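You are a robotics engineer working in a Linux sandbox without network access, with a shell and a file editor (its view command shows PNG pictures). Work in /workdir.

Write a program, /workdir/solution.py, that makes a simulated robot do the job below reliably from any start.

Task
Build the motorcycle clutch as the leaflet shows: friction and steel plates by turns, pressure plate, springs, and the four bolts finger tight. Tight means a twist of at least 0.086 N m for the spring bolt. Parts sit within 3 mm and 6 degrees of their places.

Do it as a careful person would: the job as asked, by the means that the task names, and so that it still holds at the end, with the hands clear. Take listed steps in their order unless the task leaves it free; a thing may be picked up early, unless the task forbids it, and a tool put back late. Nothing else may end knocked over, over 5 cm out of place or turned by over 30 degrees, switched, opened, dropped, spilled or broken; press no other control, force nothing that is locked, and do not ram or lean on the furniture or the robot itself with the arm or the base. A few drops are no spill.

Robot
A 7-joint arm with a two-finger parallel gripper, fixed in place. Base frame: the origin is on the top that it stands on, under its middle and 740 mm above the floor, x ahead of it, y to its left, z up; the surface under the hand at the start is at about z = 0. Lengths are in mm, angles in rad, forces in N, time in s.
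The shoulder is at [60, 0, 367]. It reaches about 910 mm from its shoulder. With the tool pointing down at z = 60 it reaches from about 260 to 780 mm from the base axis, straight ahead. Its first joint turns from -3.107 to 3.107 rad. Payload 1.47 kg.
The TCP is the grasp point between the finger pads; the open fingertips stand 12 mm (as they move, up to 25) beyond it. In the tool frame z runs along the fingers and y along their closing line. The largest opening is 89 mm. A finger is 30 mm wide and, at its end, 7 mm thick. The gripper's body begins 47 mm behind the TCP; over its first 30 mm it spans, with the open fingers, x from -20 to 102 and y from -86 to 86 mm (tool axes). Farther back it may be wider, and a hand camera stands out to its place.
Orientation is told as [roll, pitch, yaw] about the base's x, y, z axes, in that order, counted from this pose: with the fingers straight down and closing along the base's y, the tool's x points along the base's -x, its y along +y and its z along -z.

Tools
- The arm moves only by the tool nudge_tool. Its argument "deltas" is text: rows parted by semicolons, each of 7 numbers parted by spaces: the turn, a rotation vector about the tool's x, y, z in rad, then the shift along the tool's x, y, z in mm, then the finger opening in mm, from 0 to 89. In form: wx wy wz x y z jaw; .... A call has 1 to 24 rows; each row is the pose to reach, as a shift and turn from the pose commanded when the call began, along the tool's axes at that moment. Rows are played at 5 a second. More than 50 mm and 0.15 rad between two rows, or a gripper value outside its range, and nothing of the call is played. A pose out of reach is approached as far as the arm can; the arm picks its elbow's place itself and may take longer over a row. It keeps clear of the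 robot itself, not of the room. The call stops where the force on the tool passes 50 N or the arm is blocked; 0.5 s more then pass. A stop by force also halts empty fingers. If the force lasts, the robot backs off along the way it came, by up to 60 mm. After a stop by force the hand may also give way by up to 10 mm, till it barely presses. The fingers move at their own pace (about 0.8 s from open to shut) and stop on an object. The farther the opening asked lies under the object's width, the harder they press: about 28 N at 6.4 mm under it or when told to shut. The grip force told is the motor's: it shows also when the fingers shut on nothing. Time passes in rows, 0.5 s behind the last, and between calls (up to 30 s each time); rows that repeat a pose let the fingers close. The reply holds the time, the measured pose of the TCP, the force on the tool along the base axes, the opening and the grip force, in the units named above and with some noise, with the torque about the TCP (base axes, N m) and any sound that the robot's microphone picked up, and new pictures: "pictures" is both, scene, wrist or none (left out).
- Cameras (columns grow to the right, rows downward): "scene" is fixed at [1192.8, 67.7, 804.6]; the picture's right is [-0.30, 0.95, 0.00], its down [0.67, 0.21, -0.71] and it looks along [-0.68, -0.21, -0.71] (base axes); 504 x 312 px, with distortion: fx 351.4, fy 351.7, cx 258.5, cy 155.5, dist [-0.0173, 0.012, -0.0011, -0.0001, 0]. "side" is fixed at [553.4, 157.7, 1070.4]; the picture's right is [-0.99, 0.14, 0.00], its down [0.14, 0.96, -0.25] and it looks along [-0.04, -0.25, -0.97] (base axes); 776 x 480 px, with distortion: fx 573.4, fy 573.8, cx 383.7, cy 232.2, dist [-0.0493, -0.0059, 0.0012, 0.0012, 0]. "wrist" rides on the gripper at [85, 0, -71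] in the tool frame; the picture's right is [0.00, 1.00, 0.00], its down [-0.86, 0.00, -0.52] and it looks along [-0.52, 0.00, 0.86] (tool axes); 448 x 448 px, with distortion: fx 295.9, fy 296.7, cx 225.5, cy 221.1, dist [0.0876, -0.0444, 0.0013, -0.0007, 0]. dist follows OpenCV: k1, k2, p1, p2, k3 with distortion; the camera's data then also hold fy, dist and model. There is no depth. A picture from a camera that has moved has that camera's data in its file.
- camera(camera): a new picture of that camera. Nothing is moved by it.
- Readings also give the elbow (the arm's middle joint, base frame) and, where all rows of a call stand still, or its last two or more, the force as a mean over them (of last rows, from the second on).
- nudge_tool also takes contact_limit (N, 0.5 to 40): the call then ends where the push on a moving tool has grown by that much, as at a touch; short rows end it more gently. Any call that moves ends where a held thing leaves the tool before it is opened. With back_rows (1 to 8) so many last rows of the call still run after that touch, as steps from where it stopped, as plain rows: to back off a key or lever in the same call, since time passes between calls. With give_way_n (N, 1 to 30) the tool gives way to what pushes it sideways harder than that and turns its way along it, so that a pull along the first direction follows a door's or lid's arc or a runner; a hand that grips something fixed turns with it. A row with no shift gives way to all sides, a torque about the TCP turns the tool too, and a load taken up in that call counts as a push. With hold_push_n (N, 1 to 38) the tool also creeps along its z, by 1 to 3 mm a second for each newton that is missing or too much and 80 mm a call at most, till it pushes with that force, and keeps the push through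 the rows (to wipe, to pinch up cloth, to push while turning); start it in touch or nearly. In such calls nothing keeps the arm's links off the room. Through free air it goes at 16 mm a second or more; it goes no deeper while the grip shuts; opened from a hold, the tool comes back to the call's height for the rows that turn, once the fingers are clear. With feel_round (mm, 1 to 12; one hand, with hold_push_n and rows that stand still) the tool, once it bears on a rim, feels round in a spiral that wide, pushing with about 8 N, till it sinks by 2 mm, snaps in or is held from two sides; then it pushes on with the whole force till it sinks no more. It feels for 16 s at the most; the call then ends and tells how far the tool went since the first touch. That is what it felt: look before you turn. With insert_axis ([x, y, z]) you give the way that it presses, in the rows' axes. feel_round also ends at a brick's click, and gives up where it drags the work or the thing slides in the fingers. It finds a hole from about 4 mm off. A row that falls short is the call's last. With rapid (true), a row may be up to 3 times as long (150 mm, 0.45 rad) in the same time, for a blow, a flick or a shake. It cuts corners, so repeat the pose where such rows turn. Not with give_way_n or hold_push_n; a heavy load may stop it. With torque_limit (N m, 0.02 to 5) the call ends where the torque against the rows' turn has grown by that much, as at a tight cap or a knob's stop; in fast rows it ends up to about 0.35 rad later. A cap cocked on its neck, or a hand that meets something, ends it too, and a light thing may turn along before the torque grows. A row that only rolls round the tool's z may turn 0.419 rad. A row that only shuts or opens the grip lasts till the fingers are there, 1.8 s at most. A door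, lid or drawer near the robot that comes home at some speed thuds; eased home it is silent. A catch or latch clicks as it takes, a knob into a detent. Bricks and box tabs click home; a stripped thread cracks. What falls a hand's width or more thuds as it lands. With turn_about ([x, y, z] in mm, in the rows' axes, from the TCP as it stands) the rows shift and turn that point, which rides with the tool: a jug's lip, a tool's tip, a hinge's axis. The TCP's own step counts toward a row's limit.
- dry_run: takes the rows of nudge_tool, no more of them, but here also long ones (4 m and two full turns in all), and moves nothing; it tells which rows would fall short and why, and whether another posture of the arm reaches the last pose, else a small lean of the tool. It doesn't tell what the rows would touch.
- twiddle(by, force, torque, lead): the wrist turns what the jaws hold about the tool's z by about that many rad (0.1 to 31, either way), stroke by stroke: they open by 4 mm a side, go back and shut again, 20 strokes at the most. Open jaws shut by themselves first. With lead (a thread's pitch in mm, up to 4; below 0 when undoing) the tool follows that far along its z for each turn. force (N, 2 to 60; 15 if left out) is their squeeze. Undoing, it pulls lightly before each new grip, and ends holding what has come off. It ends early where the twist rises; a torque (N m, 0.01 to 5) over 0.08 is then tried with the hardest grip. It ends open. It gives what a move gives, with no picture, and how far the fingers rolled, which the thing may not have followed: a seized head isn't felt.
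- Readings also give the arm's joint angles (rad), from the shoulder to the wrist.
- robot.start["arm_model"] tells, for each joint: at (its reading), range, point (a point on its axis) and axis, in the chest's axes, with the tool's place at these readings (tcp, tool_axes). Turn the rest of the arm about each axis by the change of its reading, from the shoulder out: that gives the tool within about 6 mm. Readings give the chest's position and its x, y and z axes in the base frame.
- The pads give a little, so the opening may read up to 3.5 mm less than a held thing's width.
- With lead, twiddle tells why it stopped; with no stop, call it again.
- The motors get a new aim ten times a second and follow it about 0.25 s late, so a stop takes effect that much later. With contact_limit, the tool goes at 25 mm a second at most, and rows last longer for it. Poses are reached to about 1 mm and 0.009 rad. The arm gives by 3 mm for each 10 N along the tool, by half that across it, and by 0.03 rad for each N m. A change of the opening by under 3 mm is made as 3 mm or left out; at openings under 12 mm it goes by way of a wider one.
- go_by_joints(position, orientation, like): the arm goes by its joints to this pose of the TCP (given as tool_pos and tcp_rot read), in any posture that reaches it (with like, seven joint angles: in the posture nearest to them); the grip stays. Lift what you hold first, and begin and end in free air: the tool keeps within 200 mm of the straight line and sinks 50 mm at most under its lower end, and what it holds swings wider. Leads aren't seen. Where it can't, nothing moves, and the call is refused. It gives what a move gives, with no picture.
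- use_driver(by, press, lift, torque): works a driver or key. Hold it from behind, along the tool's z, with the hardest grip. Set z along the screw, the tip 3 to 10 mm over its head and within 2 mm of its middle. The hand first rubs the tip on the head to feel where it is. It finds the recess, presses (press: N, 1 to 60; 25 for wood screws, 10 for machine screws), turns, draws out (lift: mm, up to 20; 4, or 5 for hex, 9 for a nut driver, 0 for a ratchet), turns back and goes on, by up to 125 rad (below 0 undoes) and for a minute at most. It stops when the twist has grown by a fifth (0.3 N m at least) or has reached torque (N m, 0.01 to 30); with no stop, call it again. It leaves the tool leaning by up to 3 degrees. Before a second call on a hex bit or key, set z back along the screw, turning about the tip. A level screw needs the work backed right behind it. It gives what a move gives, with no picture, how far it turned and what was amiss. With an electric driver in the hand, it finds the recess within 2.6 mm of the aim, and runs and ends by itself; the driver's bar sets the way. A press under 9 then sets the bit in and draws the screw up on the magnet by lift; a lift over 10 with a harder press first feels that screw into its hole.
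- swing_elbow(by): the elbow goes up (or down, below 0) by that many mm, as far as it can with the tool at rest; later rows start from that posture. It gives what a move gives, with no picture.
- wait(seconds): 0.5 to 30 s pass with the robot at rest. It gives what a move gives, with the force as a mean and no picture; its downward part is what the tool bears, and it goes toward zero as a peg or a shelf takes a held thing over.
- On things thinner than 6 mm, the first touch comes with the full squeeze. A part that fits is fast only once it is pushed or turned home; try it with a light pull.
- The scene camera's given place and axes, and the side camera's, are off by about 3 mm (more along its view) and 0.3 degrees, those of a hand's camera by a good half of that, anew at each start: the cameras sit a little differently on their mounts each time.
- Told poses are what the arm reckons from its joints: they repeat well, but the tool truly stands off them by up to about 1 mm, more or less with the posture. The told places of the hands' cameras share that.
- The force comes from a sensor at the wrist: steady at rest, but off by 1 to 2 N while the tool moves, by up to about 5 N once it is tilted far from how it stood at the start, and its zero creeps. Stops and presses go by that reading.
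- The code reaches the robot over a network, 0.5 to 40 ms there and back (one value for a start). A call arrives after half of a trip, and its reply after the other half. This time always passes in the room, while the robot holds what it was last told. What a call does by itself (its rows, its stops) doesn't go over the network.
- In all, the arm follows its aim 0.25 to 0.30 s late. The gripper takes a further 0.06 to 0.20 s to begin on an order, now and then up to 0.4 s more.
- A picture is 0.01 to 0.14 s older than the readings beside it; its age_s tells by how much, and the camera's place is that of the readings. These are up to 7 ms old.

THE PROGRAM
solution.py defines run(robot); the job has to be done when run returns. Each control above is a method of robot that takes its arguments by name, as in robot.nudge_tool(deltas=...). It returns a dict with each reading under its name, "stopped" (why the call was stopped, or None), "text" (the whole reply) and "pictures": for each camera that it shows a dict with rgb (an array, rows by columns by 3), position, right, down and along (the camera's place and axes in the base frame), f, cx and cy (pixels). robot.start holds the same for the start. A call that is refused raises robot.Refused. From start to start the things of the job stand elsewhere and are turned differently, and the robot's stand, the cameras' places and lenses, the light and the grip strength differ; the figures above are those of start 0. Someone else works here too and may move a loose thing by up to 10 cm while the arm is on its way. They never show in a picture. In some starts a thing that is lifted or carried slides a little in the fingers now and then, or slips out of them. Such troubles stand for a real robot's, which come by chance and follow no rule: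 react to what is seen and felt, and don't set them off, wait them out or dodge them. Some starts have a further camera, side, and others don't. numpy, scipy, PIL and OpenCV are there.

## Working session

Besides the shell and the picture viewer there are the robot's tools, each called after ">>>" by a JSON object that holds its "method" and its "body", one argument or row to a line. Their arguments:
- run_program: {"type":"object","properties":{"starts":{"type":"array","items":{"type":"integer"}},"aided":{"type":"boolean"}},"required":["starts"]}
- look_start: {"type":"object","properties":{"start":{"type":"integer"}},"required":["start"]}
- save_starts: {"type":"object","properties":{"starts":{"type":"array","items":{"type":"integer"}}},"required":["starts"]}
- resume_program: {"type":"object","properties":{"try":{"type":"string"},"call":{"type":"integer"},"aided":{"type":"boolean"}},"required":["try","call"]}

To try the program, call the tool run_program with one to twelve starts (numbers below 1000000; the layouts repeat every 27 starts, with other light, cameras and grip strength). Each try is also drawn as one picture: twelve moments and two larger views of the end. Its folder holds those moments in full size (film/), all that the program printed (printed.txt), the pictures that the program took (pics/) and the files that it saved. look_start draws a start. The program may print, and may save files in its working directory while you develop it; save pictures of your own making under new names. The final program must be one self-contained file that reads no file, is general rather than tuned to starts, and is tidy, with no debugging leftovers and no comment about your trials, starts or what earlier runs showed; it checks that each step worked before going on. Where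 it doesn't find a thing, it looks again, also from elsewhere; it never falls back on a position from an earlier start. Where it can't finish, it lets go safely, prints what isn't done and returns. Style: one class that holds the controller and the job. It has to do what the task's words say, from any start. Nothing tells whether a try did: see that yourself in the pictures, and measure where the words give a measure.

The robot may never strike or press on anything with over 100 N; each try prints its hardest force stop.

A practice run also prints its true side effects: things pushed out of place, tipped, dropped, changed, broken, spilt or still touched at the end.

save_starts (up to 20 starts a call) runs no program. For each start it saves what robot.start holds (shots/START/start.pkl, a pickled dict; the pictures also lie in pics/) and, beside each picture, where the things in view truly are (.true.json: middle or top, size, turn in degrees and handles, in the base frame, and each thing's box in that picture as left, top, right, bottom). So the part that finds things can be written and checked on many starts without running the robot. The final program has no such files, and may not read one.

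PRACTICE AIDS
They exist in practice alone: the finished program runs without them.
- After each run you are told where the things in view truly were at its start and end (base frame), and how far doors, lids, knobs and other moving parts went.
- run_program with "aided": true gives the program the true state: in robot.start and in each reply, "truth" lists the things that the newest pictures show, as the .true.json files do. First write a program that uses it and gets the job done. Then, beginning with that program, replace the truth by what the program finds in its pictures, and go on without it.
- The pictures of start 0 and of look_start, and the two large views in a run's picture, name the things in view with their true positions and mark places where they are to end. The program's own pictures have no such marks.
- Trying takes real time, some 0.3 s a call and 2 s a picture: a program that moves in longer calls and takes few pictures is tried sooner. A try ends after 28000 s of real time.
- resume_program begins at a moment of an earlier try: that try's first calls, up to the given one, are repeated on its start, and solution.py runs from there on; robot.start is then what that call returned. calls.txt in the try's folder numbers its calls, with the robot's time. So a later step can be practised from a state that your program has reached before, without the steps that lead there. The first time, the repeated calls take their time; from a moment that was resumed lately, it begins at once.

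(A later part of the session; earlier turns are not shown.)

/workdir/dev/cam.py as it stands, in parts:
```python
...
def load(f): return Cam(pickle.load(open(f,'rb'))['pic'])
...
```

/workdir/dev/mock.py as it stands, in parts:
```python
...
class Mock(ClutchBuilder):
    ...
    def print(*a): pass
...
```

>>> {"method": "run_program", "body": {
  "starts": [183,184,185,186,187,188,189,190,191,192,193,194]
}}

```text
start 183: the program ran to its end; ended at 1547 s after 719 calls; force stops 0; side effects: none; picture: runs/055_start183/film.png
truly, at the start (base frame, mm): friction plate middle [695.0, 257.0, 18.0], turned 180.0 degrees; steel plate middle [315.0, 261.0, 17.0], turned 177.0 degrees; friction plate middle [695.0, 97.0, 18.0], turned 180.0 degrees; steel plate middle [317.0, 98.0, 17.0], turned -176.0 degrees; friction plate middle [850.0, 257.0, 18.0], turned 180.0 degrees; steel plate middle [170.0, 257.0, 17.0], turned 180.0 degrees; friction plate middle [850.0, 97.0, 18.0], turned 180.0 degrees; pressure plate middle [184.0, 121.0, 18.0], turned 179.0 degrees; clutch spring middle [607.0, 213.0, 11.0], turned 75.0 degrees; clutch spring middle [558.0, 257.0, 17.0], turned -173.0 degrees; clutch spring middle [512.0, 225.0, 11.0], turned -94.0 degrees; clutch spring middle [445.0, 250.0, 17.0], turned -172.0 degrees; spring bolt middle [585.0, 309.0, 14.0], turned 180.0 degrees; spring bolt middle [535.0, 309.0, 14.0], turned 180.0 degrees; spring bolt middle [510.0, 346.0, 11.0], turned 112.0 degrees; spring bolt middle [423.0, 351.0, 11.0], turned 127.0 degrees
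truly, at the end (base frame, mm): friction plate middle [510.0, 117.0, 51.0], turned 90.0 degrees; steel plate middle [510.0, 117.0, 53.0], turned 90.0 degrees; friction plate middle [510.0, 117.0, 55.0], turned 90.0 degrees; steel plate middle [510.0, 116.0, 58.0], turned 90.0 degrees; friction plate middle [510.0, 117.0, 65.0], turned 90.0 degrees; steel plate middle [510.0, 116.0, 62.0], turned 91.0 degrees; friction plate middle [510.0, 117.0, 60.0], turned 90.0 degrees; pressure plate middle [510.0, 117.0, 78.0], turned -179.0 degrees; clutch spring middle [491.0, 136.0, 86.0], turned 80.0 degrees; clutch spring middle [530.0, 98.0, 86.0], turned -176.0 degrees; clutch spring middle [491.0, 97.0, 86.0], turned -137.0 degrees; clutch spring middle [529.0, 135.0, 86.0], turned 176.0 degrees; spring bolt middle [491.0, 98.0, 97.0], turned -133.0 degrees; spring bolt middle [529.0, 98.0, 97.0], turned -175.0 degrees; spring bolt middle [491.0, 136.0, 97.0], turned 67.0 degrees; spring bolt middle [529.0, 136.0, 97.0], turned 26.0 degrees
The clutch is built.

start 184: the program ran to its end; ended at 1830 s after 868 calls; force stops 0; side effects: none; picture: runs/055_start184/film.png
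truly, at the start (base frame, mm): friction plate middle [695.0, 157.0, 18.0], turned 180.0 degrees; steel plate middle [320.0, 160.0, 17.0], turned 175.0 degrees; friction plate middle [695.0, -3.0, 18.0], turned 180.0 degrees; steel plate middle [325.0, -3.0, 17.0], turned 180.0 degrees; friction plate middle [850.0, 157.0, 18.0], turned 180.0 degrees; steel plate middle [170.0, 157.0, 17.0], turned 180.0 degrees; friction plate middle [850.0, -3.0, 18.0], turned 180.0 degrees; pressure plate middle [192.0, 5.0, 18.0], turned -177.0 degrees; clutch spring middle [586.0, 142.0, 17.0], turned 7.0 degrees; clutch spring middle [538.0, 116.0, 8.0], turned 4.0 degrees; clutch spring middle [464.0, 107.0, 8.0], turned 4.0 degrees; clutch spring middle [413.0, 110.0, 11.0], turned -65.0 degrees; spring bolt middle [662.0, 248.0, 11.0], turned 61.0 degrees; spring bolt middle [520.0, 249.0, 9.0], turned -92.0 degrees; spring bolt middle [485.0, 209.0, 14.0], turned 180.0 degrees; spring bolt middle [416.0, 255.0, 11.0], turned 119.0 degrees
truly, at the end (base frame, mm): friction plate middle [510.0, 17.0, 51.0], turned 90.0 degrees; steel plate middle [510.0, 16.0, 53.0], turned 90.0 degrees; friction plate middle [510.0, 16.0, 55.0], turned 90.0 degrees; steel plate middle [510.0, 17.0, 58.0], turned -134.0 degrees; friction plate middle [510.0, 16.0, 65.0], turned 90.0 degrees; steel plate middle [510.0, 16.0, 62.0], turned 90.0 degrees; friction plate middle [510.0, 16.0, 60.0], turned -90.0 degrees; pressure plate middle [510.0, 17.0, 78.0], turned -90.0 degrees; clutch spring middle [530.0, 36.0, 86.0], turned -27.0 degrees; clutch spring middle [491.0, -3.0, 86.0], turned -28.0 degrees; clutch spring middle [530.0, -3.0, 86.0], turned 83.0 degrees; clutch spring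 middle [490.0, 36.0, 86.0], turned -70.0 degrees; spring bolt middle [529.0, 36.0, 97.0], turned 38.0 degrees; spring bolt middle [491.0, 36.0, 97.0], turned -100.0 degrees; spring bolt middle [491.0, -2.0, 97.0], turned -136.0 degrees; spring bolt middle [529.0, -2.0, 97.0], turned 138.0 degrees
Setback: the steel plate slipped out of the fingers.
Setback: the steel plate slipped out of the fingers.
Setback: there is no free way.
Setback: there is no free way.
Setback: a move fell short: stopped in row 5: the arm was blocked (forearm on something outside); the commanded pose is now the measured one.
Setback: the bolt has to be taken anew.
The clutch is built.

start 185: the program ran to its end; ended at 1561 s after 733 calls; force stops 0; side effects: none; picture: runs/055_start185/film.png
truly, at the start (base frame, mm): friction plate middle [695.0, 257.0, 18.0], turned 180.0 degrees; steel plate middle [310.0, 264.0, 17.0], turned -179.0 degrees; friction plate middle [695.0, 97.0, 18.0], turned 180.0 degrees; steel plate middle [325.0, 97.0, 17.0], turned 180.0 degrees; friction plate middle [850.0, 257.0, 18.0], turned 180.0 degrees; steel plate middle [173.0, 240.0, 17.0], turned 178.0 degrees; friction plate middle [850.0, 97.0, 18.0], turned 180.0 degrees; pressure plate middle [193.0, 90.0, 18.0], turned -177.0 degrees; clutch spring middle [603.0, 247.0, 17.0], turned -138.0 degrees; clutch spring middle [540.0, 240.0, 17.0], turned 116.0 degrees; clutch spring middle [464.0, 201.0, 11.0], turned -72.0 degrees; clutch spring middle [449.0, 260.0, 17.0], turned -171.0 degrees; spring bolt middle [585.0, 309.0, 14.0], turned 180.0 degrees; spring bolt middle [572.0, 354.0, 11.0], turned -42.0 degrees; spring bolt middle [454.0, 347.0, 11.0], turned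 131.0 degrees; spring bolt middle [412.0, 350.0, 9.0], turned -82.0 degrees
truly, at the end (base frame, mm): friction plate middle [510.0, 117.0, 51.0], turned 90.0 degrees; steel plate middle [510.0, 117.0, 53.0], turned 90.0 degrees; friction plate middle [510.0, 117.0, 55.0], turned 90.0 degrees; friction plate middle [510.0, 117.0, 65.0], turned 90.0 degrees; steel plate middle [510.0, 116.0, 62.0], turned -179.0 degrees; friction plate middle [510.0, 117.0, 60.0], turned 90.0 degrees; pressure plate middle [510.0, 117.0, 78.0], turned 180.0 degrees; clutch spring middle [529.0, 136.0, 86.0], turned -123.0 degrees; clutch spring middle [491.0, 135.0, 86.0], turned 100.0 degrees; clutch spring middle [529.0, 98.0, 86.0], turned -177.0 degrees; clutch spring middle [492.0, 98.0, 86.0], turned -179.0 degrees; spring bolt middle [529.0, 98.0, 97.0], turned -168.0 degrees; spring bolt middle [491.0, 136.0, 97.0], turned -44.0 degrees; spring bolt middle [529.0, 136.0, 97.0], turned 36.0 degrees; spring bolt middle [491.0, 98.0, 97.0], turned 58.0 degrees; leaflet middle [480.0, -100.0, 133.0], turned 178.0 degrees
The clutch is built.

start 186: the program ran to its end; ended at 1648 s after 742 calls; force stops 0; side effects: none; picture: runs/055_start186/film.png
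truly, at the start (base frame, mm): friction plate middle [709.0, -204.0, 18.0], turned 135.0 degrees; steel plate middle [447.0, 58.0, 17.0], turned 135.0 degrees; friction plate middle [595.0, -317.0, 18.0], turned 135.0 degrees; steel plate middle [334.0, -55.0, 17.0], turned 135.0 degrees; friction plate middle [818.0, -313.0, 18.0], turned 135.0 degrees; steel plate middle [354.0, 160.0, 17.0], turned 138.0 degrees; friction plate middle [705.0, -426.0, 18.0], turned 135.0 degrees; pressure plate middle [237.0, 46.0, 18.0], turned 129.0 degrees; clutch spring middle [582.0, -129.0, 11.0], turned -115.0 degrees; clutch spring middle [535.0, -100.0, 11.0], turned -60.0 degrees; clutch spring middle [514.0, -69.0, 11.0], turned 120.0 degrees; clutch spring middle [503.0, -11.0, 17.0], turned -71.0 degrees; spring bolt middle [668.0, -89.0, 14.0], turned 135.0 degrees; spring bolt middle [651.0, -18.0, 11.0], turned 146.0 degrees; spring bolt middle [626.0, 14.0, 11.0], turned 86.0 degrees; spring bolt middle [532.0, 102.0, 11.0], turned -19.0 degrees
truly, at the end (base frame, mm): friction plate middle [478.0, -172.0, 51.0], turned 45.0 degrees; steel plate middle [479.0, -171.0, 53.0], turned 45.0 degrees; friction plate middle [478.0, -171.0, 55.0], turned 45.0 degrees; steel plate middle [479.0, -172.0, 58.0], turned 44.0 degrees; friction plate middle [478.0, -171.0, 65.0], turned 45.0 degrees; steel plate middle [479.0, -171.0, 62.0], turned 45.0 degrees; friction plate middle [479.0, -172.0, 60.0], turned 44.0 degrees; pressure plate middle [479.0, -172.0, 78.0], turned 45.0 degrees; clutch spring middle [478.0, -145.0, 86.0], turned -124.0 degrees; clutch spring middle [452.0, -172.0, 86.0], turned -140.0 degrees; clutch spring middle [479.0, -199.0, 86.0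], turned 59.0 degrees; clutch spring middle [506.0, -171.0, 86.0], turned -89.0 degrees; spring bolt middle [452.0, -172.0, 97.0], turned -149.0 degrees; spring bolt middle [479.0, -145.0, 97.0], turned 101.0 degrees; spring bolt middle [479.0, -199.0, 97.0], turned 122.0 degrees; spring bolt middle [506.0, -172.0, 97.0], turned -28.0 degrees
The clutch is built.

start 187: the program ran to its end; ended at 1594 s after 758 calls; force stops 0; side effects: none; picture: runs/055_start187/film.png
truly, at the start (base frame, mm): friction plate middle [695.0, 157.0, 18.0], turned 180.0 degrees; steel plate middle [325.0, 157.0, 17.0], turned 180.0 degrees; friction plate middle [695.0, -3.0, 18.0], turned 180.0 degrees; steel plate middle [327.0, 3.0, 17.0], turned 179.0 degrees; friction plate middle [850.0, 157.0, 18.0], turned 180.0 degrees; steel plate middle [175.0, 158.0, 17.0], turned 176.0 degrees; friction plate middle [850.0, -3.0, 18.0], turned 180.0 degrees; pressure plate middle [185.0, 16.0, 18.0], turned 172.0 degrees; clutch spring middle [607.0, 125.0, 11.0], turned -56.0 degrees; clutch spring middle [525.0, 104.0, 11.0], turned -16.0 degrees; clutch spring middle [550.0, 149.0, 17.0], turned 177.0 degrees; clutch spring middle [448.0, 104.0, 11.0], turned 55.0 degrees; spring bolt middle [585.0, 209.0, 14.0], turned 180.0 degrees; spring bolt middle [535.0, 247.0, 11.0], turned -139.0 degrees; spring bolt middle [443.0, 239.0, 11.0], turned 45.0 degrees; spring bolt middle [397.0, 254.0, 11.0], turned -119.0 degrees
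truly, at the end (base frame, mm): friction plate middle [511.0, 17.0, 51.0], turned 90.0 degrees; steel plate middle [510.0, 17.0, 53.0], turned 90.0 degrees; friction plate middle [510.0, 16.0, 55.0], turned -90.0 degrees; steel plate middle [509.0, 16.0, 58.0], turned 90.0 degrees; friction plate middle [510.0, 17.0, 65.0], turned -135.0 degrees; steel plate middle [510.0, 16.0, 62.0], turned 89.0 degrees; friction plate middle [510.0, 17.0, 60.0], turned -89.0 degrees; pressure plate middle [510.0, 17.0, 78.0], turned 179.0 degrees; clutch spring middle [529.0, -2.0, 86.0], turned -73.0 degrees; clutch spring middle [491.0, 37.0, 86.0], turned -92.0 degrees; clutch spring middle [491.0, -3.0, 86.0], turned 161.0 degrees; clutch spring middle [529.0, 36.0, 86.0], turned 74.0 degrees; spring bolt middle [491.0, -2.0, 97.0], turned -127.0 degrees; spring bolt middle [529.0, -2.0, 97.0], turned -120.0 degrees; spring bolt middle [529.0, 36.0, 97.0], turned 18.0 degrees; spring bolt middle [491.0, 36.0, 97.0], turned -117.0 degrees
Setback: the friction plate slipped out of the fingers.
The clutch is built.

start 188: the program ran to its end; ended at 1525 s after 735 calls; force stops 0; side effects: none; picture: runs/055_start188/film.png
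truly, at the start (base frame, mm): friction plate middle [682.0, 258.0, 18.0], turned -177.0 degrees; steel plate middle [319.0, 254.0, 17.0], turned -175.0 degrees; friction plate middle [695.0, 97.0, 18.0], turned -180.0 degrees; steel plate middle [315.0, 104.0, 17.0], turned -179.0 degrees; friction plate middle [850.0, 257.0, 18.0], turned -180.0 degrees; steel plate middle [170.0, 257.0, 17.0], turned -180.0 degrees; friction plate middle [850.0, 97.0, 18.0], turned -180.0 degrees; pressure plate middle [176.0, 111.0, 18.0], turned 173.0 degrees; clutch spring middle [585.0, 261.0, 17.0], turned -180.0 degrees; clutch spring middle [545.0, 213.0, 8.0], turned -173.0 degrees; clutch spring middle [476.0, 275.0, 17.0], turned -158.0 degrees; clutch spring middle [435.0, 244.0, 17.0], turned 31.0 degrees; spring bolt middle [585.0, 309.0, 14.0], turned -180.0 degrees; spring bolt middle [535.0, 309.0, 14.0], turned -180.0 degrees; spring bolt middle [512.0, 357.0, 11.0], turned 67.0 degrees; spring bolt middle [403.0, 326.0, 11.0], turned -8.0 degrees
truly, at the end (base frame, mm): friction plate middle [510.0, 118.0, 51.0], turned 90.0 degrees; steel plate middle [510.0, 118.0, 53.0], turned 90.0 degrees; friction plate middle [510.0, 117.0, 55.0], turned 90.0 degrees; steel plate middle [509.0, 117.0, 58.0], turned 90.0 degrees; friction plate middle [510.0, 118.0, 65.0], turned 90.0 degrees; steel plate middle [510.0, 117.0, 62.0], turned 91.0 degrees; friction plate middle [510.0, 117.0, 60.0], turned 90.0 degrees; pressure plate middle [510.0, 117.0, 78.0], turned -180.0 degrees; clutch spring middle [529.0, 98.0, 86.0], turned 163.0 degrees; clutch spring middle [491.0, 98.0, 86.0], turned -168.0 degrees; clutch spring middle [491.0, 137.0, 86.0], turned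 -167.0 degrees; clutch spring middle [529.0, 136.0, 86.0], turned -26.0 degrees; spring bolt middle [491.0, 98.0, 97.0], turned -100.0 degrees; spring bolt middle [529.0, 98.0, 97.0], turned -141.0 degrees; spring bolt middle [529.0, 136.0, 97.0], turned 61.0 degrees; spring bolt middle [491.0, 136.0, 97.0], turned 39.0 degrees
The clutch is built.

start 189: the program ran to its end; ended at 1556 s after 720 calls; force stops 0; side effects: none; picture: runs/055_start189/film.png
truly, at the start (base frame, mm): friction plate middle [709.0, -204.0, 18.0], turned 135.0 degrees; steel plate middle [432.0, 67.0, 17.0], turned 133.0 degrees; friction plate middle [595.0, -317.0, 18.0], turned 135.0 degrees; steel plate middle [324.0, -55.0, 17.0], turned 134.0 degrees; friction plate middle [818.0, -313.0, 18.0], turned 135.0 degrees; steel plate middle [338.0, 164.0, 17.0], turned 139.0 degrees; friction plate middle [705.0, -426.0, 18.0], turned 135.0 degrees; pressure plate middle [231.0, 50.0, 18.0], turned 141.0 degrees; clutch spring middle [618.0, -111.0, 17.0], turned -125.0 degrees; clutch spring middle [573.0, -119.0, 11.0], turned 70.0 degrees; clutch spring middle [517.0, -75.0, 8.0], turned 135.0 degrees; clutch spring middle [575.0, -45.0, 17.0], turned -104.0 degrees; spring bolt middle [668.0, -89.0, 14.0], turned 135.0 degrees; spring bolt middle [632.0, -54.0, 14.0], turned 135.0 degrees; spring bolt middle [649.0, -7.0, 11.0], turned 27.0 degrees; spring bolt middle [578.0, 43.0, 11.0], turned -160.0 degrees
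truly, at the end (base frame, mm): friction plate middle [478.0, -172.0, 51.0], turned 45.0 degrees; steel plate middle [479.0, -171.0, 53.0], turned 45.0 degrees; friction plate middle [479.0, -172.0, 55.0], turned 45.0 degrees; steel plate middle [480.0, -172.0, 58.0], turned 45.0 degrees; friction plate middle [478.0, -172.0, 65.0], turned 45.0 degrees; steel plate middle [479.0, -172.0, 62.0], turned 45.0 degrees; friction plate middle [479.0, -172.0, 60.0], turned 45.0 degrees; pressure plate middle [479.0, -172.0, 78.0], turned 45.0 degrees; clutch spring middle [506.0, -172.0, 86.0], turned -114.0 degrees; clutch spring middle [479.0, -144.0, 86.0], turned 69.0 degrees; clutch spring middle [452.0, -172.0, 86.0], turned 9.0 degrees; clutch spring middle [479.0, -199.0, 86.0], turned -142.0 degrees; spring bolt middle [452.0, -172.0, 97.0], turned -160.0 degrees; spring bolt middle [479.0, -199.0, 97.0], turned 162.0 degrees; spring bolt middle [479.0, -145.0, 97.0], turned 49.0 degrees; spring bolt middle [506.0, -172.0, 97.0], turned -158.0 degrees
The clutch is built.

start 190: the program ran to its end; ended at 1627 s after 772 calls; force stops 0; side effects: none; picture: runs/055_start190/film.png
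truly, at the start (base frame, mm): friction plate middle [246.0, -256.0, 18.0], turned -45.0 degrees; steel plate middle [508.0, -517.0, 17.0], turned -45.0 degrees; friction plate middle [359.0, -143.0, 18.0], turned -45.0 degrees; steel plate middle [610.0, -423.0, 17.0], turned -45.0 degrees; friction plate middle [137.0, -146.0, 18.0], turned -45.0 degrees; steel plate middle [611.0, -623.0, 17.0], turned -47.0 degrees; friction plate middle [250.0, -33.0, 18.0], turned -45.0 degrees; pressure plate middle [707.0, -524.0, 18.0], turned -38.0 degrees; clutch spring middle [370.0, -304.0, 11.0], turned 145.0 degrees; clutch spring middle [332.0, -347.0, 17.0], turned -61.0 degrees; clutch spring middle [469.0, -408.0, 11.0], turned -74.0 degrees; clutch spring middle [401.0, -445.0, 17.0], turned 82.0 degrees; spring bolt middle [287.0, -370.0, 14.0], turned -45.0 degrees; spring bolt middle [285.0, -426.0, 9.0], turned -133.0 degrees; spring bolt middle [328.0, -474.0, 11.0], turned -97.0 degrees; spring bolt middle [390.0, -515.0, 11.0], turned 161.0 degrees
truly, at the end (base frame, mm): friction plate middle [476.0, -287.0, 55.0], turned 45.0 degrees; steel plate middle [475.0, -288.0, 53.0], turned 45.0 degrees; friction plate middle [476.0, -288.0, 51.0], turned -135.0 degrees; steel plate middle [476.0, -287.0, 58.0], turned -44.0 degrees; friction plate middle [476.0, -287.0, 65.0], turned 45.0 degrees; steel plate middle [476.0, -288.0, 62.0], turned 45.0 degrees; friction plate middle [476.0, -288.0, 60.0], turned -135.0 degrees; pressure plate middle [476.0, -287.0, 78.0], turned -45.0 degrees; clutch spring middle [503.0, -288.0, 86.0], turned 150.0 degrees; clutch spring middle [449.0, -288.0, 86.0], turned -45.0 degrees; clutch spring middle [476.0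, -261.0, 86.0], turned -65.0 degrees; clutch spring middle [476.0, -314.0, 86.0], turned 113.0 degrees; spring bolt middle [503.0, -288.0, 97.0], turned 176.0 degrees; spring bolt middle [476.0, -261.0, 97.0], turned -173.0 degrees; spring bolt middle [476.0, -315.0, 97.0], turned -65.0 degrees; spring bolt middle [449.0, -288.0, 97.0], turned -62.0 degrees
Setback: the bolt slipped out of the fingers.
The clutch is built.

start 191: the program ran to its end; ended at 1686 s after 805 calls; force stops 0; side effects: none; picture: runs/055_start191/film.png
truly, at the start (base frame, mm): friction plate middle [709.0, -204.0, 18.0], turned 135.0 degrees; steel plate middle [447.0, 67.0, 17.0], turned 137.0 degrees; friction plate middle [595.0, -317.0, 18.0], turned 135.0 degrees; steel plate middle [329.0, -44.0, 17.0], turned 133.0 degrees; friction plate middle [818.0, -313.0, 18.0], turned 135.0 degrees; steel plate middle [337.0, 168.0, 17.0], turned 135.0 degrees; friction plate middle [705.0, -426.0, 18.0], turned 135.0 degrees; pressure plate middle [233.0, 64.0, 18.0], turned 139.0 degrees; clutch spring middle [581.0, -149.0, 11.0], turned -159.0 degrees; clutch spring middle [607.0, -99.0, 17.0], turned 121.0 degrees; clutch spring middle [566.0, -111.0, 11.0], turned -35.0 degrees; clutch spring middle [512.0, -4.0, 17.0], turned -103.0 degrees; spring bolt middle [697.0, -74.0, 11.0], turned 16.0 degrees; spring bolt middle [651.0, -21.0, 11.0], turned 89.0 degrees; spring bolt middle [581.0, -42.0, 17.0], turned -2.0 degrees; spring bolt middle [589.0, 47.0, 11.0], turned -61.0 degrees
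truly, at the end (base frame, mm): friction plate middle [479.0, -171.0, 51.0], turned 45.0 degrees; steel plate middle [478.0, -172.0, 53.0], turned 45.0 degrees; friction plate middle [479.0, -172.0, 55.0], turned 45.0 degrees; steel plate middle [478.0, -172.0, 58.0], turned 135.0 degrees; friction plate middle [479.0, -171.0, 65.0], turned 45.0 degrees; steel plate middle [479.0, -172.0, 62.0], turned 44.0 degrees; friction plate middle [478.0, -172.0, 60.0], turned 45.0 degrees; pressure plate middle [479.0, -172.0, 78.0], turned 45.0 degrees; clutch spring middle [478.0, -145.0, 86.0], turned -160.0 degrees; clutch spring middle [478.0, -199.0, 86.0], turned 119.0 degrees; clutch spring middle [452.0, -172.0, 86.0], turned -67.0 degrees; clutch spring middle [506.0, -172.0, 86.0], turned -87.0 degrees; spring bolt middle [506.0, -172.0, 97.0], turned 11.0 degrees; spring bolt middle [479.0, -199.0, 97.0], turned 102.0 degrees; spring bolt middle [452.0, -172.0, 97.0], turned 92.0 degrees; spring bolt middle [479.0, -145.0, 97.0], turned -63.0 degrees
Setback: the fingers missed the steel plate.
Setback: the fingers missed the steel plate.
Setback: the steel plate slipped out of the fingers.
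The clutch is built.

start 192: the program ran to its end; ended at 1690 s after 790 calls; force stops 0; side effects: none; picture: runs/055_start192/film.png
truly, at the start (base frame, mm): friction plate middle [695.0, 157.0, 18.0], turned 180.0 degrees; steel plate middle [313.0, 158.0, 17.0], turned -176.0 degrees; friction plate middle [695.0, -3.0, 18.0], turned 180.0 degrees; steel plate middle [325.0, -3.0, 17.0], turned 180.0 degrees; friction plate middle [850.0, 157.0, 18.0], turned 180.0 degrees; steel plate middle [170.0, 157.0, 17.0], turned 180.0 degrees; friction plate middle [850.0, -3.0, 18.0], turned 180.0 degrees; pressure plate middle [189.0, -8.0, 18.0], turned -174.0 degrees; clutch spring middle [563.0, 154.0, 17.0], turned -59.0 degrees; clutch spring middle [491.0, 145.0, 17.0], turned -93.0 degrees; clutch spring middle [432.0, 123.0, 11.0], turned 49.0 degrees; clutch spring middle [426.0, 67.0, 8.0], turned -92.0 degrees; spring bolt middle [573.0, 257.0, 11.0], turned 99.0 degrees; spring bolt middle [612.0, 249.0, 11.0], turned 59.0 degrees; spring bolt middle [485.0, 209.0, 14.0], turned 180.0 degrees; spring bolt middle [445.0, 251.0, 11.0], turned 50.0 degrees
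truly, at the end (base frame, mm): friction plate middle [510.0, 18.0, 51.0], turned 45.0 degrees; steel plate middle [510.0, 16.0, 53.0], turned 90.0 degrees; friction plate middle [510.0, 16.0, 55.0], turned -90.0 degrees; steel plate middle [510.0, 17.0, 58.0], turned 90.0 degrees; friction plate middle [510.0, 17.0, 65.0], turned 90.0 degrees; steel plate middle [510.0, 16.0, 62.0], turned 90.0 degrees; friction plate middle [511.0, 17.0, 60.0], turned -90.0 degrees; pressure plate middle [510.0, 17.0, 78.0], turned 179.0 degrees; clutch spring middle [529.0, 36.0, 86.0], turned -42.0 degrees; clutch spring middle [490.0, 36.0, 86.0], turned -110.0 degrees; clutch spring middle [529.0, -2.0, 86.0], turned 35.0 degrees; clutch spring middle [491.0, -2.0, 86.0], turned 7.0 degrees; spring bolt middle [491.0, 36.0, 97.0], turned 133.0 degrees; spring bolt middle [529.0, 36.0, 97.0], turned 90.0 degrees; spring bolt middle [491.0, -2.0, 97.0], turned -135.0 degrees; spring bolt middle [529.0, -2.0, 97.0], turned 68.0 degrees
Setback: the friction plate slipped out of the fingers.
Setback: the friction plate is not in its seat.
The clutch is built.

start 193: the program ran to its end; ended at 1694 s after 802 calls; force stops 0; side effects: none; picture: runs/055_start193/film.png
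truly, at the start (base frame, mm): friction plate middle [695.0, 257.0, 18.0], turned 180.0 degrees; steel plate middle [319.0, 265.0, 17.0], turned 179.0 degrees; friction plate middle [695.0, 97.0, 18.0], turned 180.0 degrees; steel plate middle [325.0, 97.0, 17.0], turned 180.0 degrees; friction plate middle [850.0, 257.0, 18.0], turned 180.0 degrees; steel plate middle [167.0, 258.0, 17.0], turned 179.0 degrees; friction plate middle [850.0, 97.0, 18.0], turned 180.0 degrees; pressure plate middle [193.0, 123.0, 18.0], turned 175.0 degrees; clutch spring middle [589.0, 208.0, 8.0], turned -22.0 degrees; clutch spring middle [513.0, 213.0, 8.0], turned -14.0 degrees; clutch spring middle [478.0, 200.0, 11.0], turned -89.0 degrees; clutch spring middle [424.0, 226.0, 8.0], turned -90.0 degrees; spring bolt middle [589.0, 287.0, 17.0], turned 79.0 degrees; spring bolt middle [599.0, 347.0, 11.0], turned 1.0 degrees; spring bolt middle [477.0, 351.0, 9.0], turned -92.0 degrees; spring bolt middle [420.0, 340.0, 11.0], turned -180.0 degrees
truly, at the end (base frame, mm): friction plate middle [510.0, 116.0, 51.0], turned 90.0 degrees; steel plate middle [510.0, 117.0, 53.0], turned 90.0 degrees; friction plate middle [510.0, 116.0, 55.0], turned 90.0 degrees; steel plate middle [510.0, 116.0, 58.0], turned 90.0 degrees; friction plate middle [510.0, 117.0, 65.0], turned 90.0 degrees; steel plate middle [510.0, 116.0, 62.0], turned 90.0 degrees; friction plate middle [510.0, 117.0, 60.0], turned 90.0 degrees; pressure plate middle [510.0, 117.0, 78.0], turned 180.0 degrees; clutch spring middle [530.0, 98.0, 86.0], turned -37.0 degrees; clutch spring middle [491.0, 135.0, 86.0], turned 171.0 degrees; clutch spring middle [528.0, 136.0, 86.0], turned 176.0 degrees;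 clutch spring middle [491.0, 98.0, 86.0], turned 152.0 degrees; spring bolt middle [529.0, 98.0, 97.0], turned 86.0 degrees; spring bolt middle [529.0, 136.0, 97.0], turned -65.0 degrees; spring bolt middle [491.0, 98.0, 97.0], turned 59.0 degrees; spring bolt middle [491.0, 136.0, 97.0], turned -165.0 degrees
The clutch is built.

start 194: the program ran to its end; ended at 1575 s after 732 calls; force stops 0; side effects: none; picture: runs/055_start194/film.png
truly, at the start (base frame, mm): friction plate middle [673.0, -239.0, 18.0], turned 135.0 degrees; steel plate middle [412.0, 23.0, 17.0], turned 135.0 degrees; friction plate middle [562.0, -351.0, 18.0], turned 135.0 degrees; steel plate middle [298.0, -91.0, 17.0], turned 135.0 degrees; friction plate middle [783.0, -349.0, 18.0], turned 135.0 degrees; steel plate middle [321.0, 123.0, 17.0], turned 136.0 degrees; friction plate middle [670.0, -462.0, 18.0], turned 135.0 degrees; pressure plate middle [202.0, 22.0, 18.0], turned 131.0 degrees; clutch spring middle [557.0, -177.0, 8.0], turned -47.0 degrees; clutch spring middle [550.0, -125.0, 17.0], turned 133.0 degrees; clutch spring middle [484.0, -72.0, 17.0], turned -68.0 degrees; clutch spring middle [504.0, -140.0, 11.0], turned -57.0 degrees; spring bolt middle [668.0, -93.0, 11.0], turned 112.0 degrees; spring bolt middle [597.0, -89.0, 14.0], turned 135.0 degrees; spring bolt middle [561.0, -54.0, 14.0], turned 135.0 degrees; spring bolt middle [557.0, -9.0, 11.0], turned -142.0 degrees
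truly, at the end (base frame, mm): friction plate middle [443.0, -207.0, 51.0], turned 45.0 degrees; steel plate middle [444.0, -208.0, 53.0], turned 45.0 degrees; friction plate middle [444.0, -207.0, 55.0], turned 45.0 degrees; friction plate middle [444.0, -207.0, 65.0], turned 46.0 degrees; steel plate middle [443.0, -208.0, 62.0], turned 45.0 degrees; friction plate middle [443.0, -207.0, 60.0], turned 45.0 degrees; pressure plate middle [443.0, -207.0, 78.0], turned 46.0 degrees; clutch spring middle [417.0, -207.0, 86.0], turned -151.0 degrees; clutch spring middle [444.0, -234.0, 86.0], turned 113.0 degrees; clutch spring middle [470.0, -207.0, 86.0], turned -65.0 degrees; clutch spring middle [444.0, -180.0, 86.0], turned -133.0 degrees; spring bolt middle [470.0, -207.0, 97.0], turned 148.0 degrees; spring bolt middle [416.0, -207.0, 97.0], turned -156.0 degrees; spring bolt middle [443.0, -234.0, 97.0], turned 175.0 degrees; spring bolt middle [443.0, -180.0, 97.0], turned -117.0 degrees; leaflet middle [231.0, -440.0, 133.0], turned 138.0 degrees
The clutch is built.
```

```bash
cd /workdir; md5sum solution.py runs/055_start184/solution.py; ls dev/hook.py 2>&1; cat runs/055_start184/printed.txt; ls runs/055_start184 runs/055_start184/film; ls runs/055_start184/pics | wc -l; head -3 runs/055_start184/calls.txt; grep -n -i "block\|stop\|refus" runs/055_start184/calls.txt | head; cat runs/055_start184/pics/$(ls runs/055_start184/pics | grep json | sed -n 20p)
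```

```text
9895fac157f48d21037b2c885c56cdc7  solution.py
9895fac157f48d21037b2c885c56cdc7  runs/055_start184/solution.py
ls: cannot access 'dev/hook.py': No such file or directory
Setback: the steel plate slipped out of the fingers.
Setback: the steel plate slipped out of the fingers.
Setback: there is no free way.
Setback: there is no free way.
Setback: a move fell short: stopped in row 5: the arm was blocked (forearm on something outside); the commanded pose is now the measured one.
Setback: the bolt has to be taken anew.
The clutch is built.
runs/055_start184:
calls.txt
film
film.png
pics
printed.txt
solution.py

runs/055_start184/film:
00_0s.png
01_49s.png
02_101s.png
03_148s.png
04_234s.png
05_361s.png
06_555s.png
07_738s.png
08_923s.png
09_1164s.png
10_1475s.png
11_1830s.png
344
1 1.4 s nudge_tool
2 2.2 s swing_elbow
3 5.7 s go_by_joints
{"position": [643.9, 243.7, 134.5], "right": [1.0, 0.0032, -0.0057], "down": [0.0058, -0.8518, 0.5239], "along": [-0.0032, -0.5239, -0.8518], "f": 295.9, "cx": 225.5, "cy": 221.1, "fy": 296.7, "dist": [0.0876, -0.0444, 0.0013, -0.0007, 0], "model": "radial", "age_s": 0.026}
```

View /workdir/runs/055_start184/film.png

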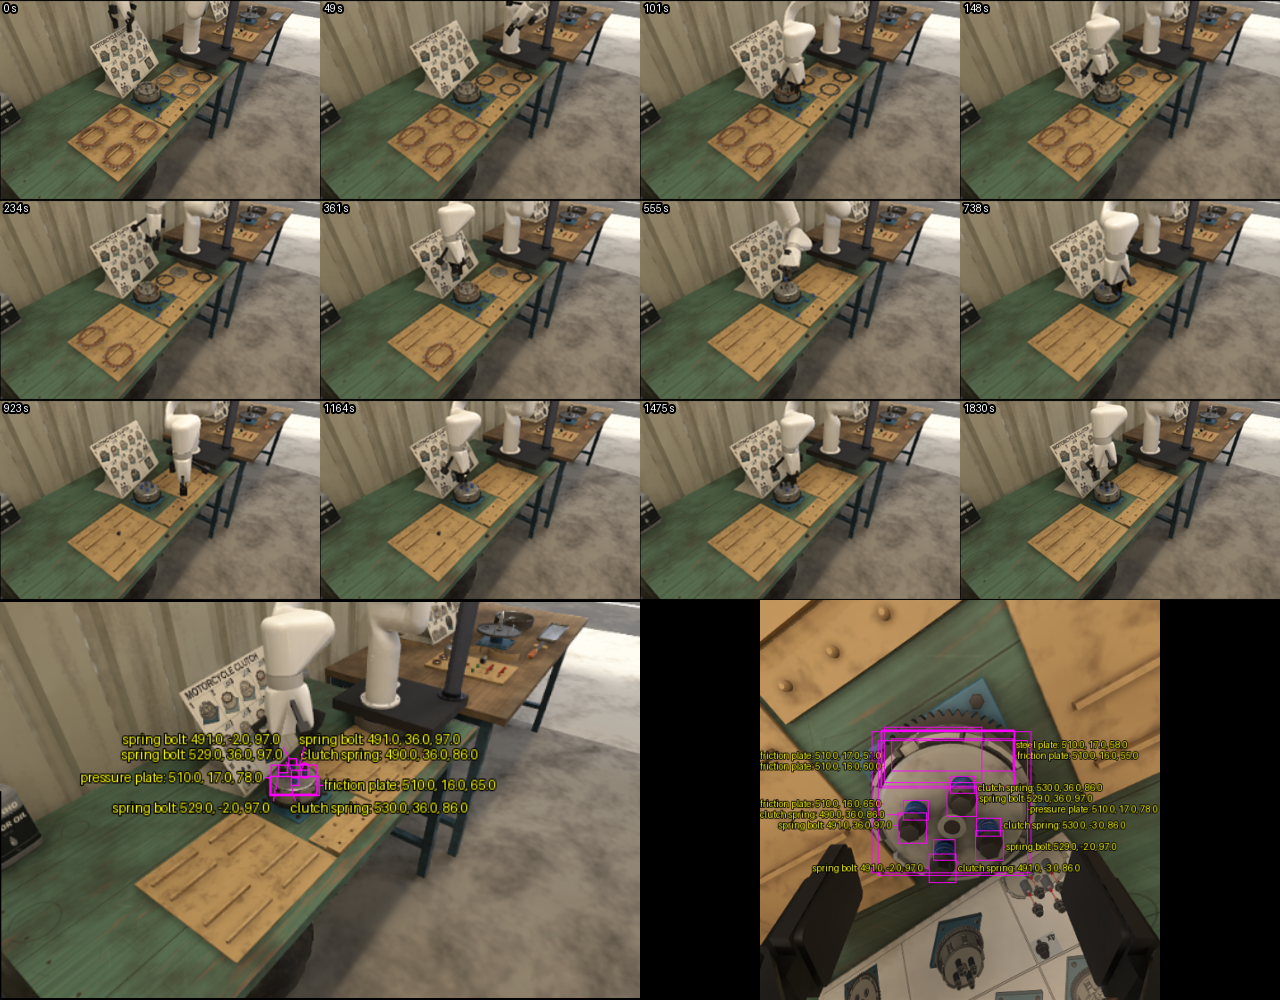

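```bash
cd /workdir; python3 - <<'EOF'
import json,glob,numpy as np
calls={int(l.split()[0]):l.split() for l in open('runs/055_start184/calls.txt')}
for f in sorted(glob.glob('runs/055_start184/pics/*_wrist.json')):
    n=int(f.split('/')[-1].split('_')[0]); d=json.load(open(f))
    if 50<n<330: print(n,calls.get(n,['',''])[1],np.round(d['position']).astype(int).tolist(),np.round(d['along'],2).tolist())
EOF
```

```text
55 97.2 [644, 243, 170] [-0.01, -0.52, -0.86]
57 99.5 [644, 244, 134] [-0.0, -0.52, -0.85]
63 106.6 [643, 243, 125] [-0.01, -0.52, -0.85]
68 114.0 [595, 69, 212] [-0.52, 0.01, -0.85]
71 122.4 [595, 68, 196] [-0.52, 0.02, -0.86]
83 138.1 [602, 18, 241] [-0.43, -0.0, -0.9]
85 140.3 [376, 127, 271] [-0.21, 0.13, -0.97]
90 145.3 [376, 241, 170] [-0.05, -0.52, -0.85]
93 148.3 [376, 242, 135] [-0.05, -0.52, -0.85]
100 157.9 [376, 240, 125] [-0.05, -0.52, -0.85]
105 165.4 [595, -31, 213] [-0.51, 0.0, -0.86]
108 169.6 [594, -30, 196] [-0.51, -0.0, -0.86]
121 185.4 [601, 18, 243] [-0.43, -0.0, -0.9]
124 188.3 [759, -3, 270] [-0.24, 0.0, -0.97]
128 194.0 [748, 83, 171] [-0.01, -0.52, -0.86]
131 199.0 [749, 83, 135] [-0.01, -0.52, -0.86]
136 210.1 [748, 83, 125] [-0.01, -0.52, -0.86]
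141 215.7 [595, -35, 212] [-0.51, 0.0, -0.86]
143 217.2 [595, -33, 196] [-0.51, -0.01, -0.86]
156 239.4 [601, 18, 245] [-0.43, -0.0, -0.9]
159 244.7 [327, -65, 271] [-0.0, 0.24, -0.97]
163 249.4 [372, 82, 171] [0.01, -0.52, -0.86]
166 253.1 [373, 83, 135] [0.0, -0.52, -0.85]
177 269.4 [372, 83, 127] [0.01, -0.52, -0.86]
182 283.7 [326, 149, 330] [-0.0, -0.43, -0.9]
184 287.2 [456, -78, 329] [-0.37, 0.22, -0.9]
187 291.1 [326, -66, 271] [-0.0, 0.24, -0.97]
192 295.3 [372, -88, 170] [0.0, 0.52, -0.86]
194 296.8 [374, -87, 136] [-0.0, 0.51, -0.86]
200 304.2 [373, -88, 126] [0.0, 0.51, -0.86]
207 312.9 [544, -81, 330] [-0.37, 0.21, -0.9]
209 314.3 [414, 146, 330] [-0.0, -0.43, -0.9]
212 317.7 [384, 1, 263] [-0.0, -0.24, -0.97]
214 321.2 [550, -63, 211] [-0.64, 0.0, -0.77]
219 328.3 [358, 6, 177] [-0.12, -0.41, -0.9]
222 332.9 [354, 10, 142] [-0.12, -0.41, -0.9]
233 345.3 [350, 14, 133] [-0.12, -0.42, -0.9]
238 351.9 [595, 66, 212] [-0.53, 0.0, -0.85]
240 353.9 [595, 66, 194] [-0.53, 0.0, -0.85]
251 370.4 [601, 18, 247] [-0.43, -0.0, -0.9]
254 381.2 [811, -3, 275] [0.16, 0.0, -0.99]
258 386.1 [780, -86, 167] [0.09, 0.51, -0.85]
260 387.5 [785, -87, 132] [0.09, 0.51, -0.85]
271 400.9 [788, -87, 123] [0.1, 0.51, -0.85]
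275 405.9 [596, -43, 210] [-0.51, 0.09, -0.85]
277 407.9 [595, -44, 193] [-0.51, 0.09, -0.85]
287 426.1 [602, 18, 249] [-0.43, -0.0, -0.9]
289 428.2 [138, 176, 275] [0.13, -0.08, -0.99]
294 435.4 [225, 244, 169] [-0.04, -0.52, -0.85]
296 438.8 [225, 244, 134] [-0.05, -0.52, -0.85]
303 446.5 [224, 244, 125] [-0.05, -0.52, -0.85]
308 452.9 [595, -35, 212] [-0.51, 0.05, -0.86]
310 458.0 [596, -40, 193] [-0.52, 0.09, -0.85]
320 474.3 [602, 17, 252] [-0.43, 0.0, -0.9]
322 476.9 [811, 158, 275] [0.15, -0.0, -0.99]
327 482.6 [774, 242, 166] [0.14, -0.52, -0.85]
329 484.7 [779, 242, 131] [0.14, -0.52, -0.85]
```

```bash
cd /workdir; sed -n 95,260p runs/055_start184/calls.txt | awk '{printf "%s:%s%s ", $1,$2,substr($4,1,1)} END{print ""}'; cat dev/lib.py
```

```text
95:150.3n 96:151.7n 97:153.8n 98:154.7g 99:155.4n 100:157.9g 101:158.6n 102:161.1n 103:163.6g 104:164.7n 105:165.4n 106:167.5n 107:168.2n 108:169.6n 109:171.3n 110:173.0n 111:173.9n 112:174.7n 113:176.3n 114:178.7g 115:179.4n 116:180.1n 117:181.4n 118:182.1n 119:183.5n 120:184.6n 121:185.4n 122:186.1n 123:186.8n 124:188.3n 125:189.4n 126:190.6n 127:191.9n 128:194.0n 129:194.9g 130:195.7n 131:199.0g 132:199.7n 133:203.5n 134:208.3g 135:209.4n 136:210.1n 137:212.2n 138:212.9n 139:214.2n 140:215.0n 141:215.7n 142:216.4n 143:217.2n 144:218.0n 145:219.7n 146:221.5n 147:222.4n 148:222.8n 149:224.4n 150:225.7n 151:227.8n 152:229.1g 153:229.8n 154:232.8g 155:233.5n 156:239.4g 157:240.1n 158:243.3n 159:244.7g 160:245.9n 161:246.6n 162:248.6n 163:249.4n 164:250.7n 165:251.4n 166:253.1n 167:254.9n 168:256.0n 169:256.7n 170:258.3n 171:260.0g 172:261.6n 173:263.7n 174:264.9g 175:265.6n 176:268.7g 177:269.4n 178:274.7g 179:275.4n 180:278.6g 181:279.3n 182:283.7n 183:284.4n 184:287.2g 185:288.3n 186:289.1n 187:291.1n 188:291.8n 189:293.2n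 190:293.9n 191:294.6n 192:295.3n 193:296.1n 194:296.8n 195:297.5n 196:299.2n 197:301.0n 198:301.9n 199:302.6n 200:304.2n 201:307.2g 202:307.9n 203:308.7n 204:310.0n 205:310.7n 206:311.8n 207:312.9n 208:313.6n 209:314.3n 210:315.9n 211:316.8n 212:317.7n 213:318.8n 214:321.2n 215:322.1g 216:322.8n 217:324.5g 218:325.2n 219:328.3n 220:330.9g 221:332.1n 222:332.9n 223:334.9n 224:335.7n 225:337.0n 226:337.7n 227:338.6n 228:339.3n 229:340.0n 230:340.7n 231:342.5n 232:344.2n 233:345.3n 234:346.1n 235:347.6n 236:350.4g 237:351.2n 238:351.9n 239:353.2n 240:353.9n 241:355.4n 242:356.5n 243:358.0n 244:359.1n 245:360.2n 246:361.4n 247:363.6n 248:364.7g 249:365.4n 250:369.7g 251:370.4n 252:375.2n 253:380.0g 254:381.2n 255:382.0n 256:384.0n 257:384.7n 258:386.1n 259:386.8n 260:387.5n 
import glob, pickle, json, os, time
src=''.join(open(f).read() for f in sorted(glob.glob('/workdir/src/*.py')))
exec(compile(src,'src','exec'))
np.set_printoptions(precision=2,suppress=True,linewidth=170)
def pose_of(d):
    T=np.eye(4); T[:3,:3]=d['R']; T[:3,3]=d['p']; return T
def old_view(f,mount=np.zeros(6),white=np.ones(3)):
    d=pickle.load(open(f,'rb')); v=make_view(d['pic'],pose_of(d),d.get('jaw',89),mount,white); v.d=d; return v
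def draw(view,parts,size=None,sc=3,others=(),layer=None):
    im=np.clip(view.rgb if layer is None else np.dstack([view.layers[layer]*2.5]*3),0,255).astype(np.uint8)
    im=(im*(0.6+0.4*view.free[...,None])).astype(np.uint8)
    im=cv2.resize(im,None,fx=sc,fy=sc,interpolation=cv2.INTER_CUBIC)
    for p in parts:
        e=visible_edges(p,view,others)
        if len(e):
            for u in edge_pixels(view,p.pose,e)[0]: cv2.circle(im,tuple(np.round((u+.5)*sc-.5).astype(int)),1 if sc>1.5 else 0,(255,0,0),-1)
    if size:
        c=project(view,parts[0].pose[:3,3]+(70*Z if parts[0].kind is BASKET else 0))*sc
        im=cv2.getRectSubPix(im,(int(size*sc),int(size*sc)),tuple(np.clip(c,0,447*sc).tolist()))
    return im
def label(im,t):
    cv2.putText(im,t,(3,14),0,0.45,(255,255,0),1); return im
def sheet(ims,cols,out='v/m.png'):
    H=max(i.shape[0] for i in ims); W=max(i.shape[1] for i in ims)
    ims=[cv2.copyMakeBorder(i,0,H-i.shape[0],0,W-i.shape[1],0) for i in ims]
    while len(ims)%cols: ims.append(ims[0]*0)
    cv2.imwrite(out,np.vstack([np.hstack(ims[i:i+cols]) for i in range(0,len(ims),cols)])[:,:,::-1])
def truth(s):
    T={}
    for f in glob.glob(f'/workdir/shots/{s%27}/pics/*.true.json'):
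        for t in json.load(open(f))['things']: T[(t['name'],tuple(t['centre']))]=t
    return list(T.values())
STARTS=[1,3,4,5,8,10,13,17,20,22,23,26]
def residuals(part,views,groups,others=(),reach=2):
    """mean signed residual (mm, along the in-plane outward normal of the edge) per group"""
    out={}
    for v in views:
        e=visible_edges(part,v,others)
        if len(e)<5: continue
        px,n=edge_pixels(v,part.pose,e); q,w=nearest_edges(v.layers[part.kind.layer],px,n,reach)
        r=((q-px)*n).sum(1)
        for name,(sel,dirn) in groups.items():
            k=sel(e)&(w>.5); d=dirn(e)
            g=((project(v,carry(part.pose,e[:,:3]+d*.1))-px)*n).sum(1)*10
            k&=abs(g)>0.6*abs(g).max()
            out.setdefault(name,[]).extend((r[k]/g[k]).tolist())
    return out
rad=lambda e: e[:,:3]*[1,1,0]/norm(e[:,:2],axis=1,keepdims=True)
rr=lambda e: norm(e[:,:2],axis=1)
def report(R):
    for k,v in R.items():
        if len(v): print('%-10s n=%4d q25 %.2f med %.2f q75 %.2f'%(k,len(v),*np.percentile(v,[25,50,75])))
KINDS={k.name:k for k in (BASKET,FRICTION,STEEL,PRESSURE,SPRING,BOLT,STAND,RACKS,GROUND,LEAFLET,WALL)}
KINDS["leaflet and the wall behind it"]=KINDS["wall"]=WALL
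def load_state(f):
    b=ClutchBuilder.__new__(ClutchBuilder); vars(b).update(pickle.load(open(f,'rb')))
    for t in b.fixed+b.fitted+b.loose+getattr(b,'phantoms',[])+getattr(b,'todo',[])+[b.bench]+([b.held] if b.held else []): t.kind=KINDS[t.kind.name]
    b.racks=[t for t in b.fixed if t.kind is RACKS][0]
    return b
def load_view(f):
    d=pickle.load(open(f,'rb')); v=make_view(d['pic'],d['hand'],d['jaw'],d['mount'],d['white']); v.d=d
    v.things=[thing(KINDS[n],p) for n,p in d['things']]; v.held=d['held'] and thing(KINDS[d['held'][0]],d['hand']@d['held'][1]); return v
def F(x):
    if isinstance(x,np.ndarray): return '<%.1f %.1f %.1f|y%.0f t%.1f>' % (*x[:3, 3], np.degrees(heading(x[:3, 1])) - 90, np.degrees(tilt(x)))
    return '%s%sq%.2f' % (x.kind.name[:3], F(x.pose), x.quality)
```

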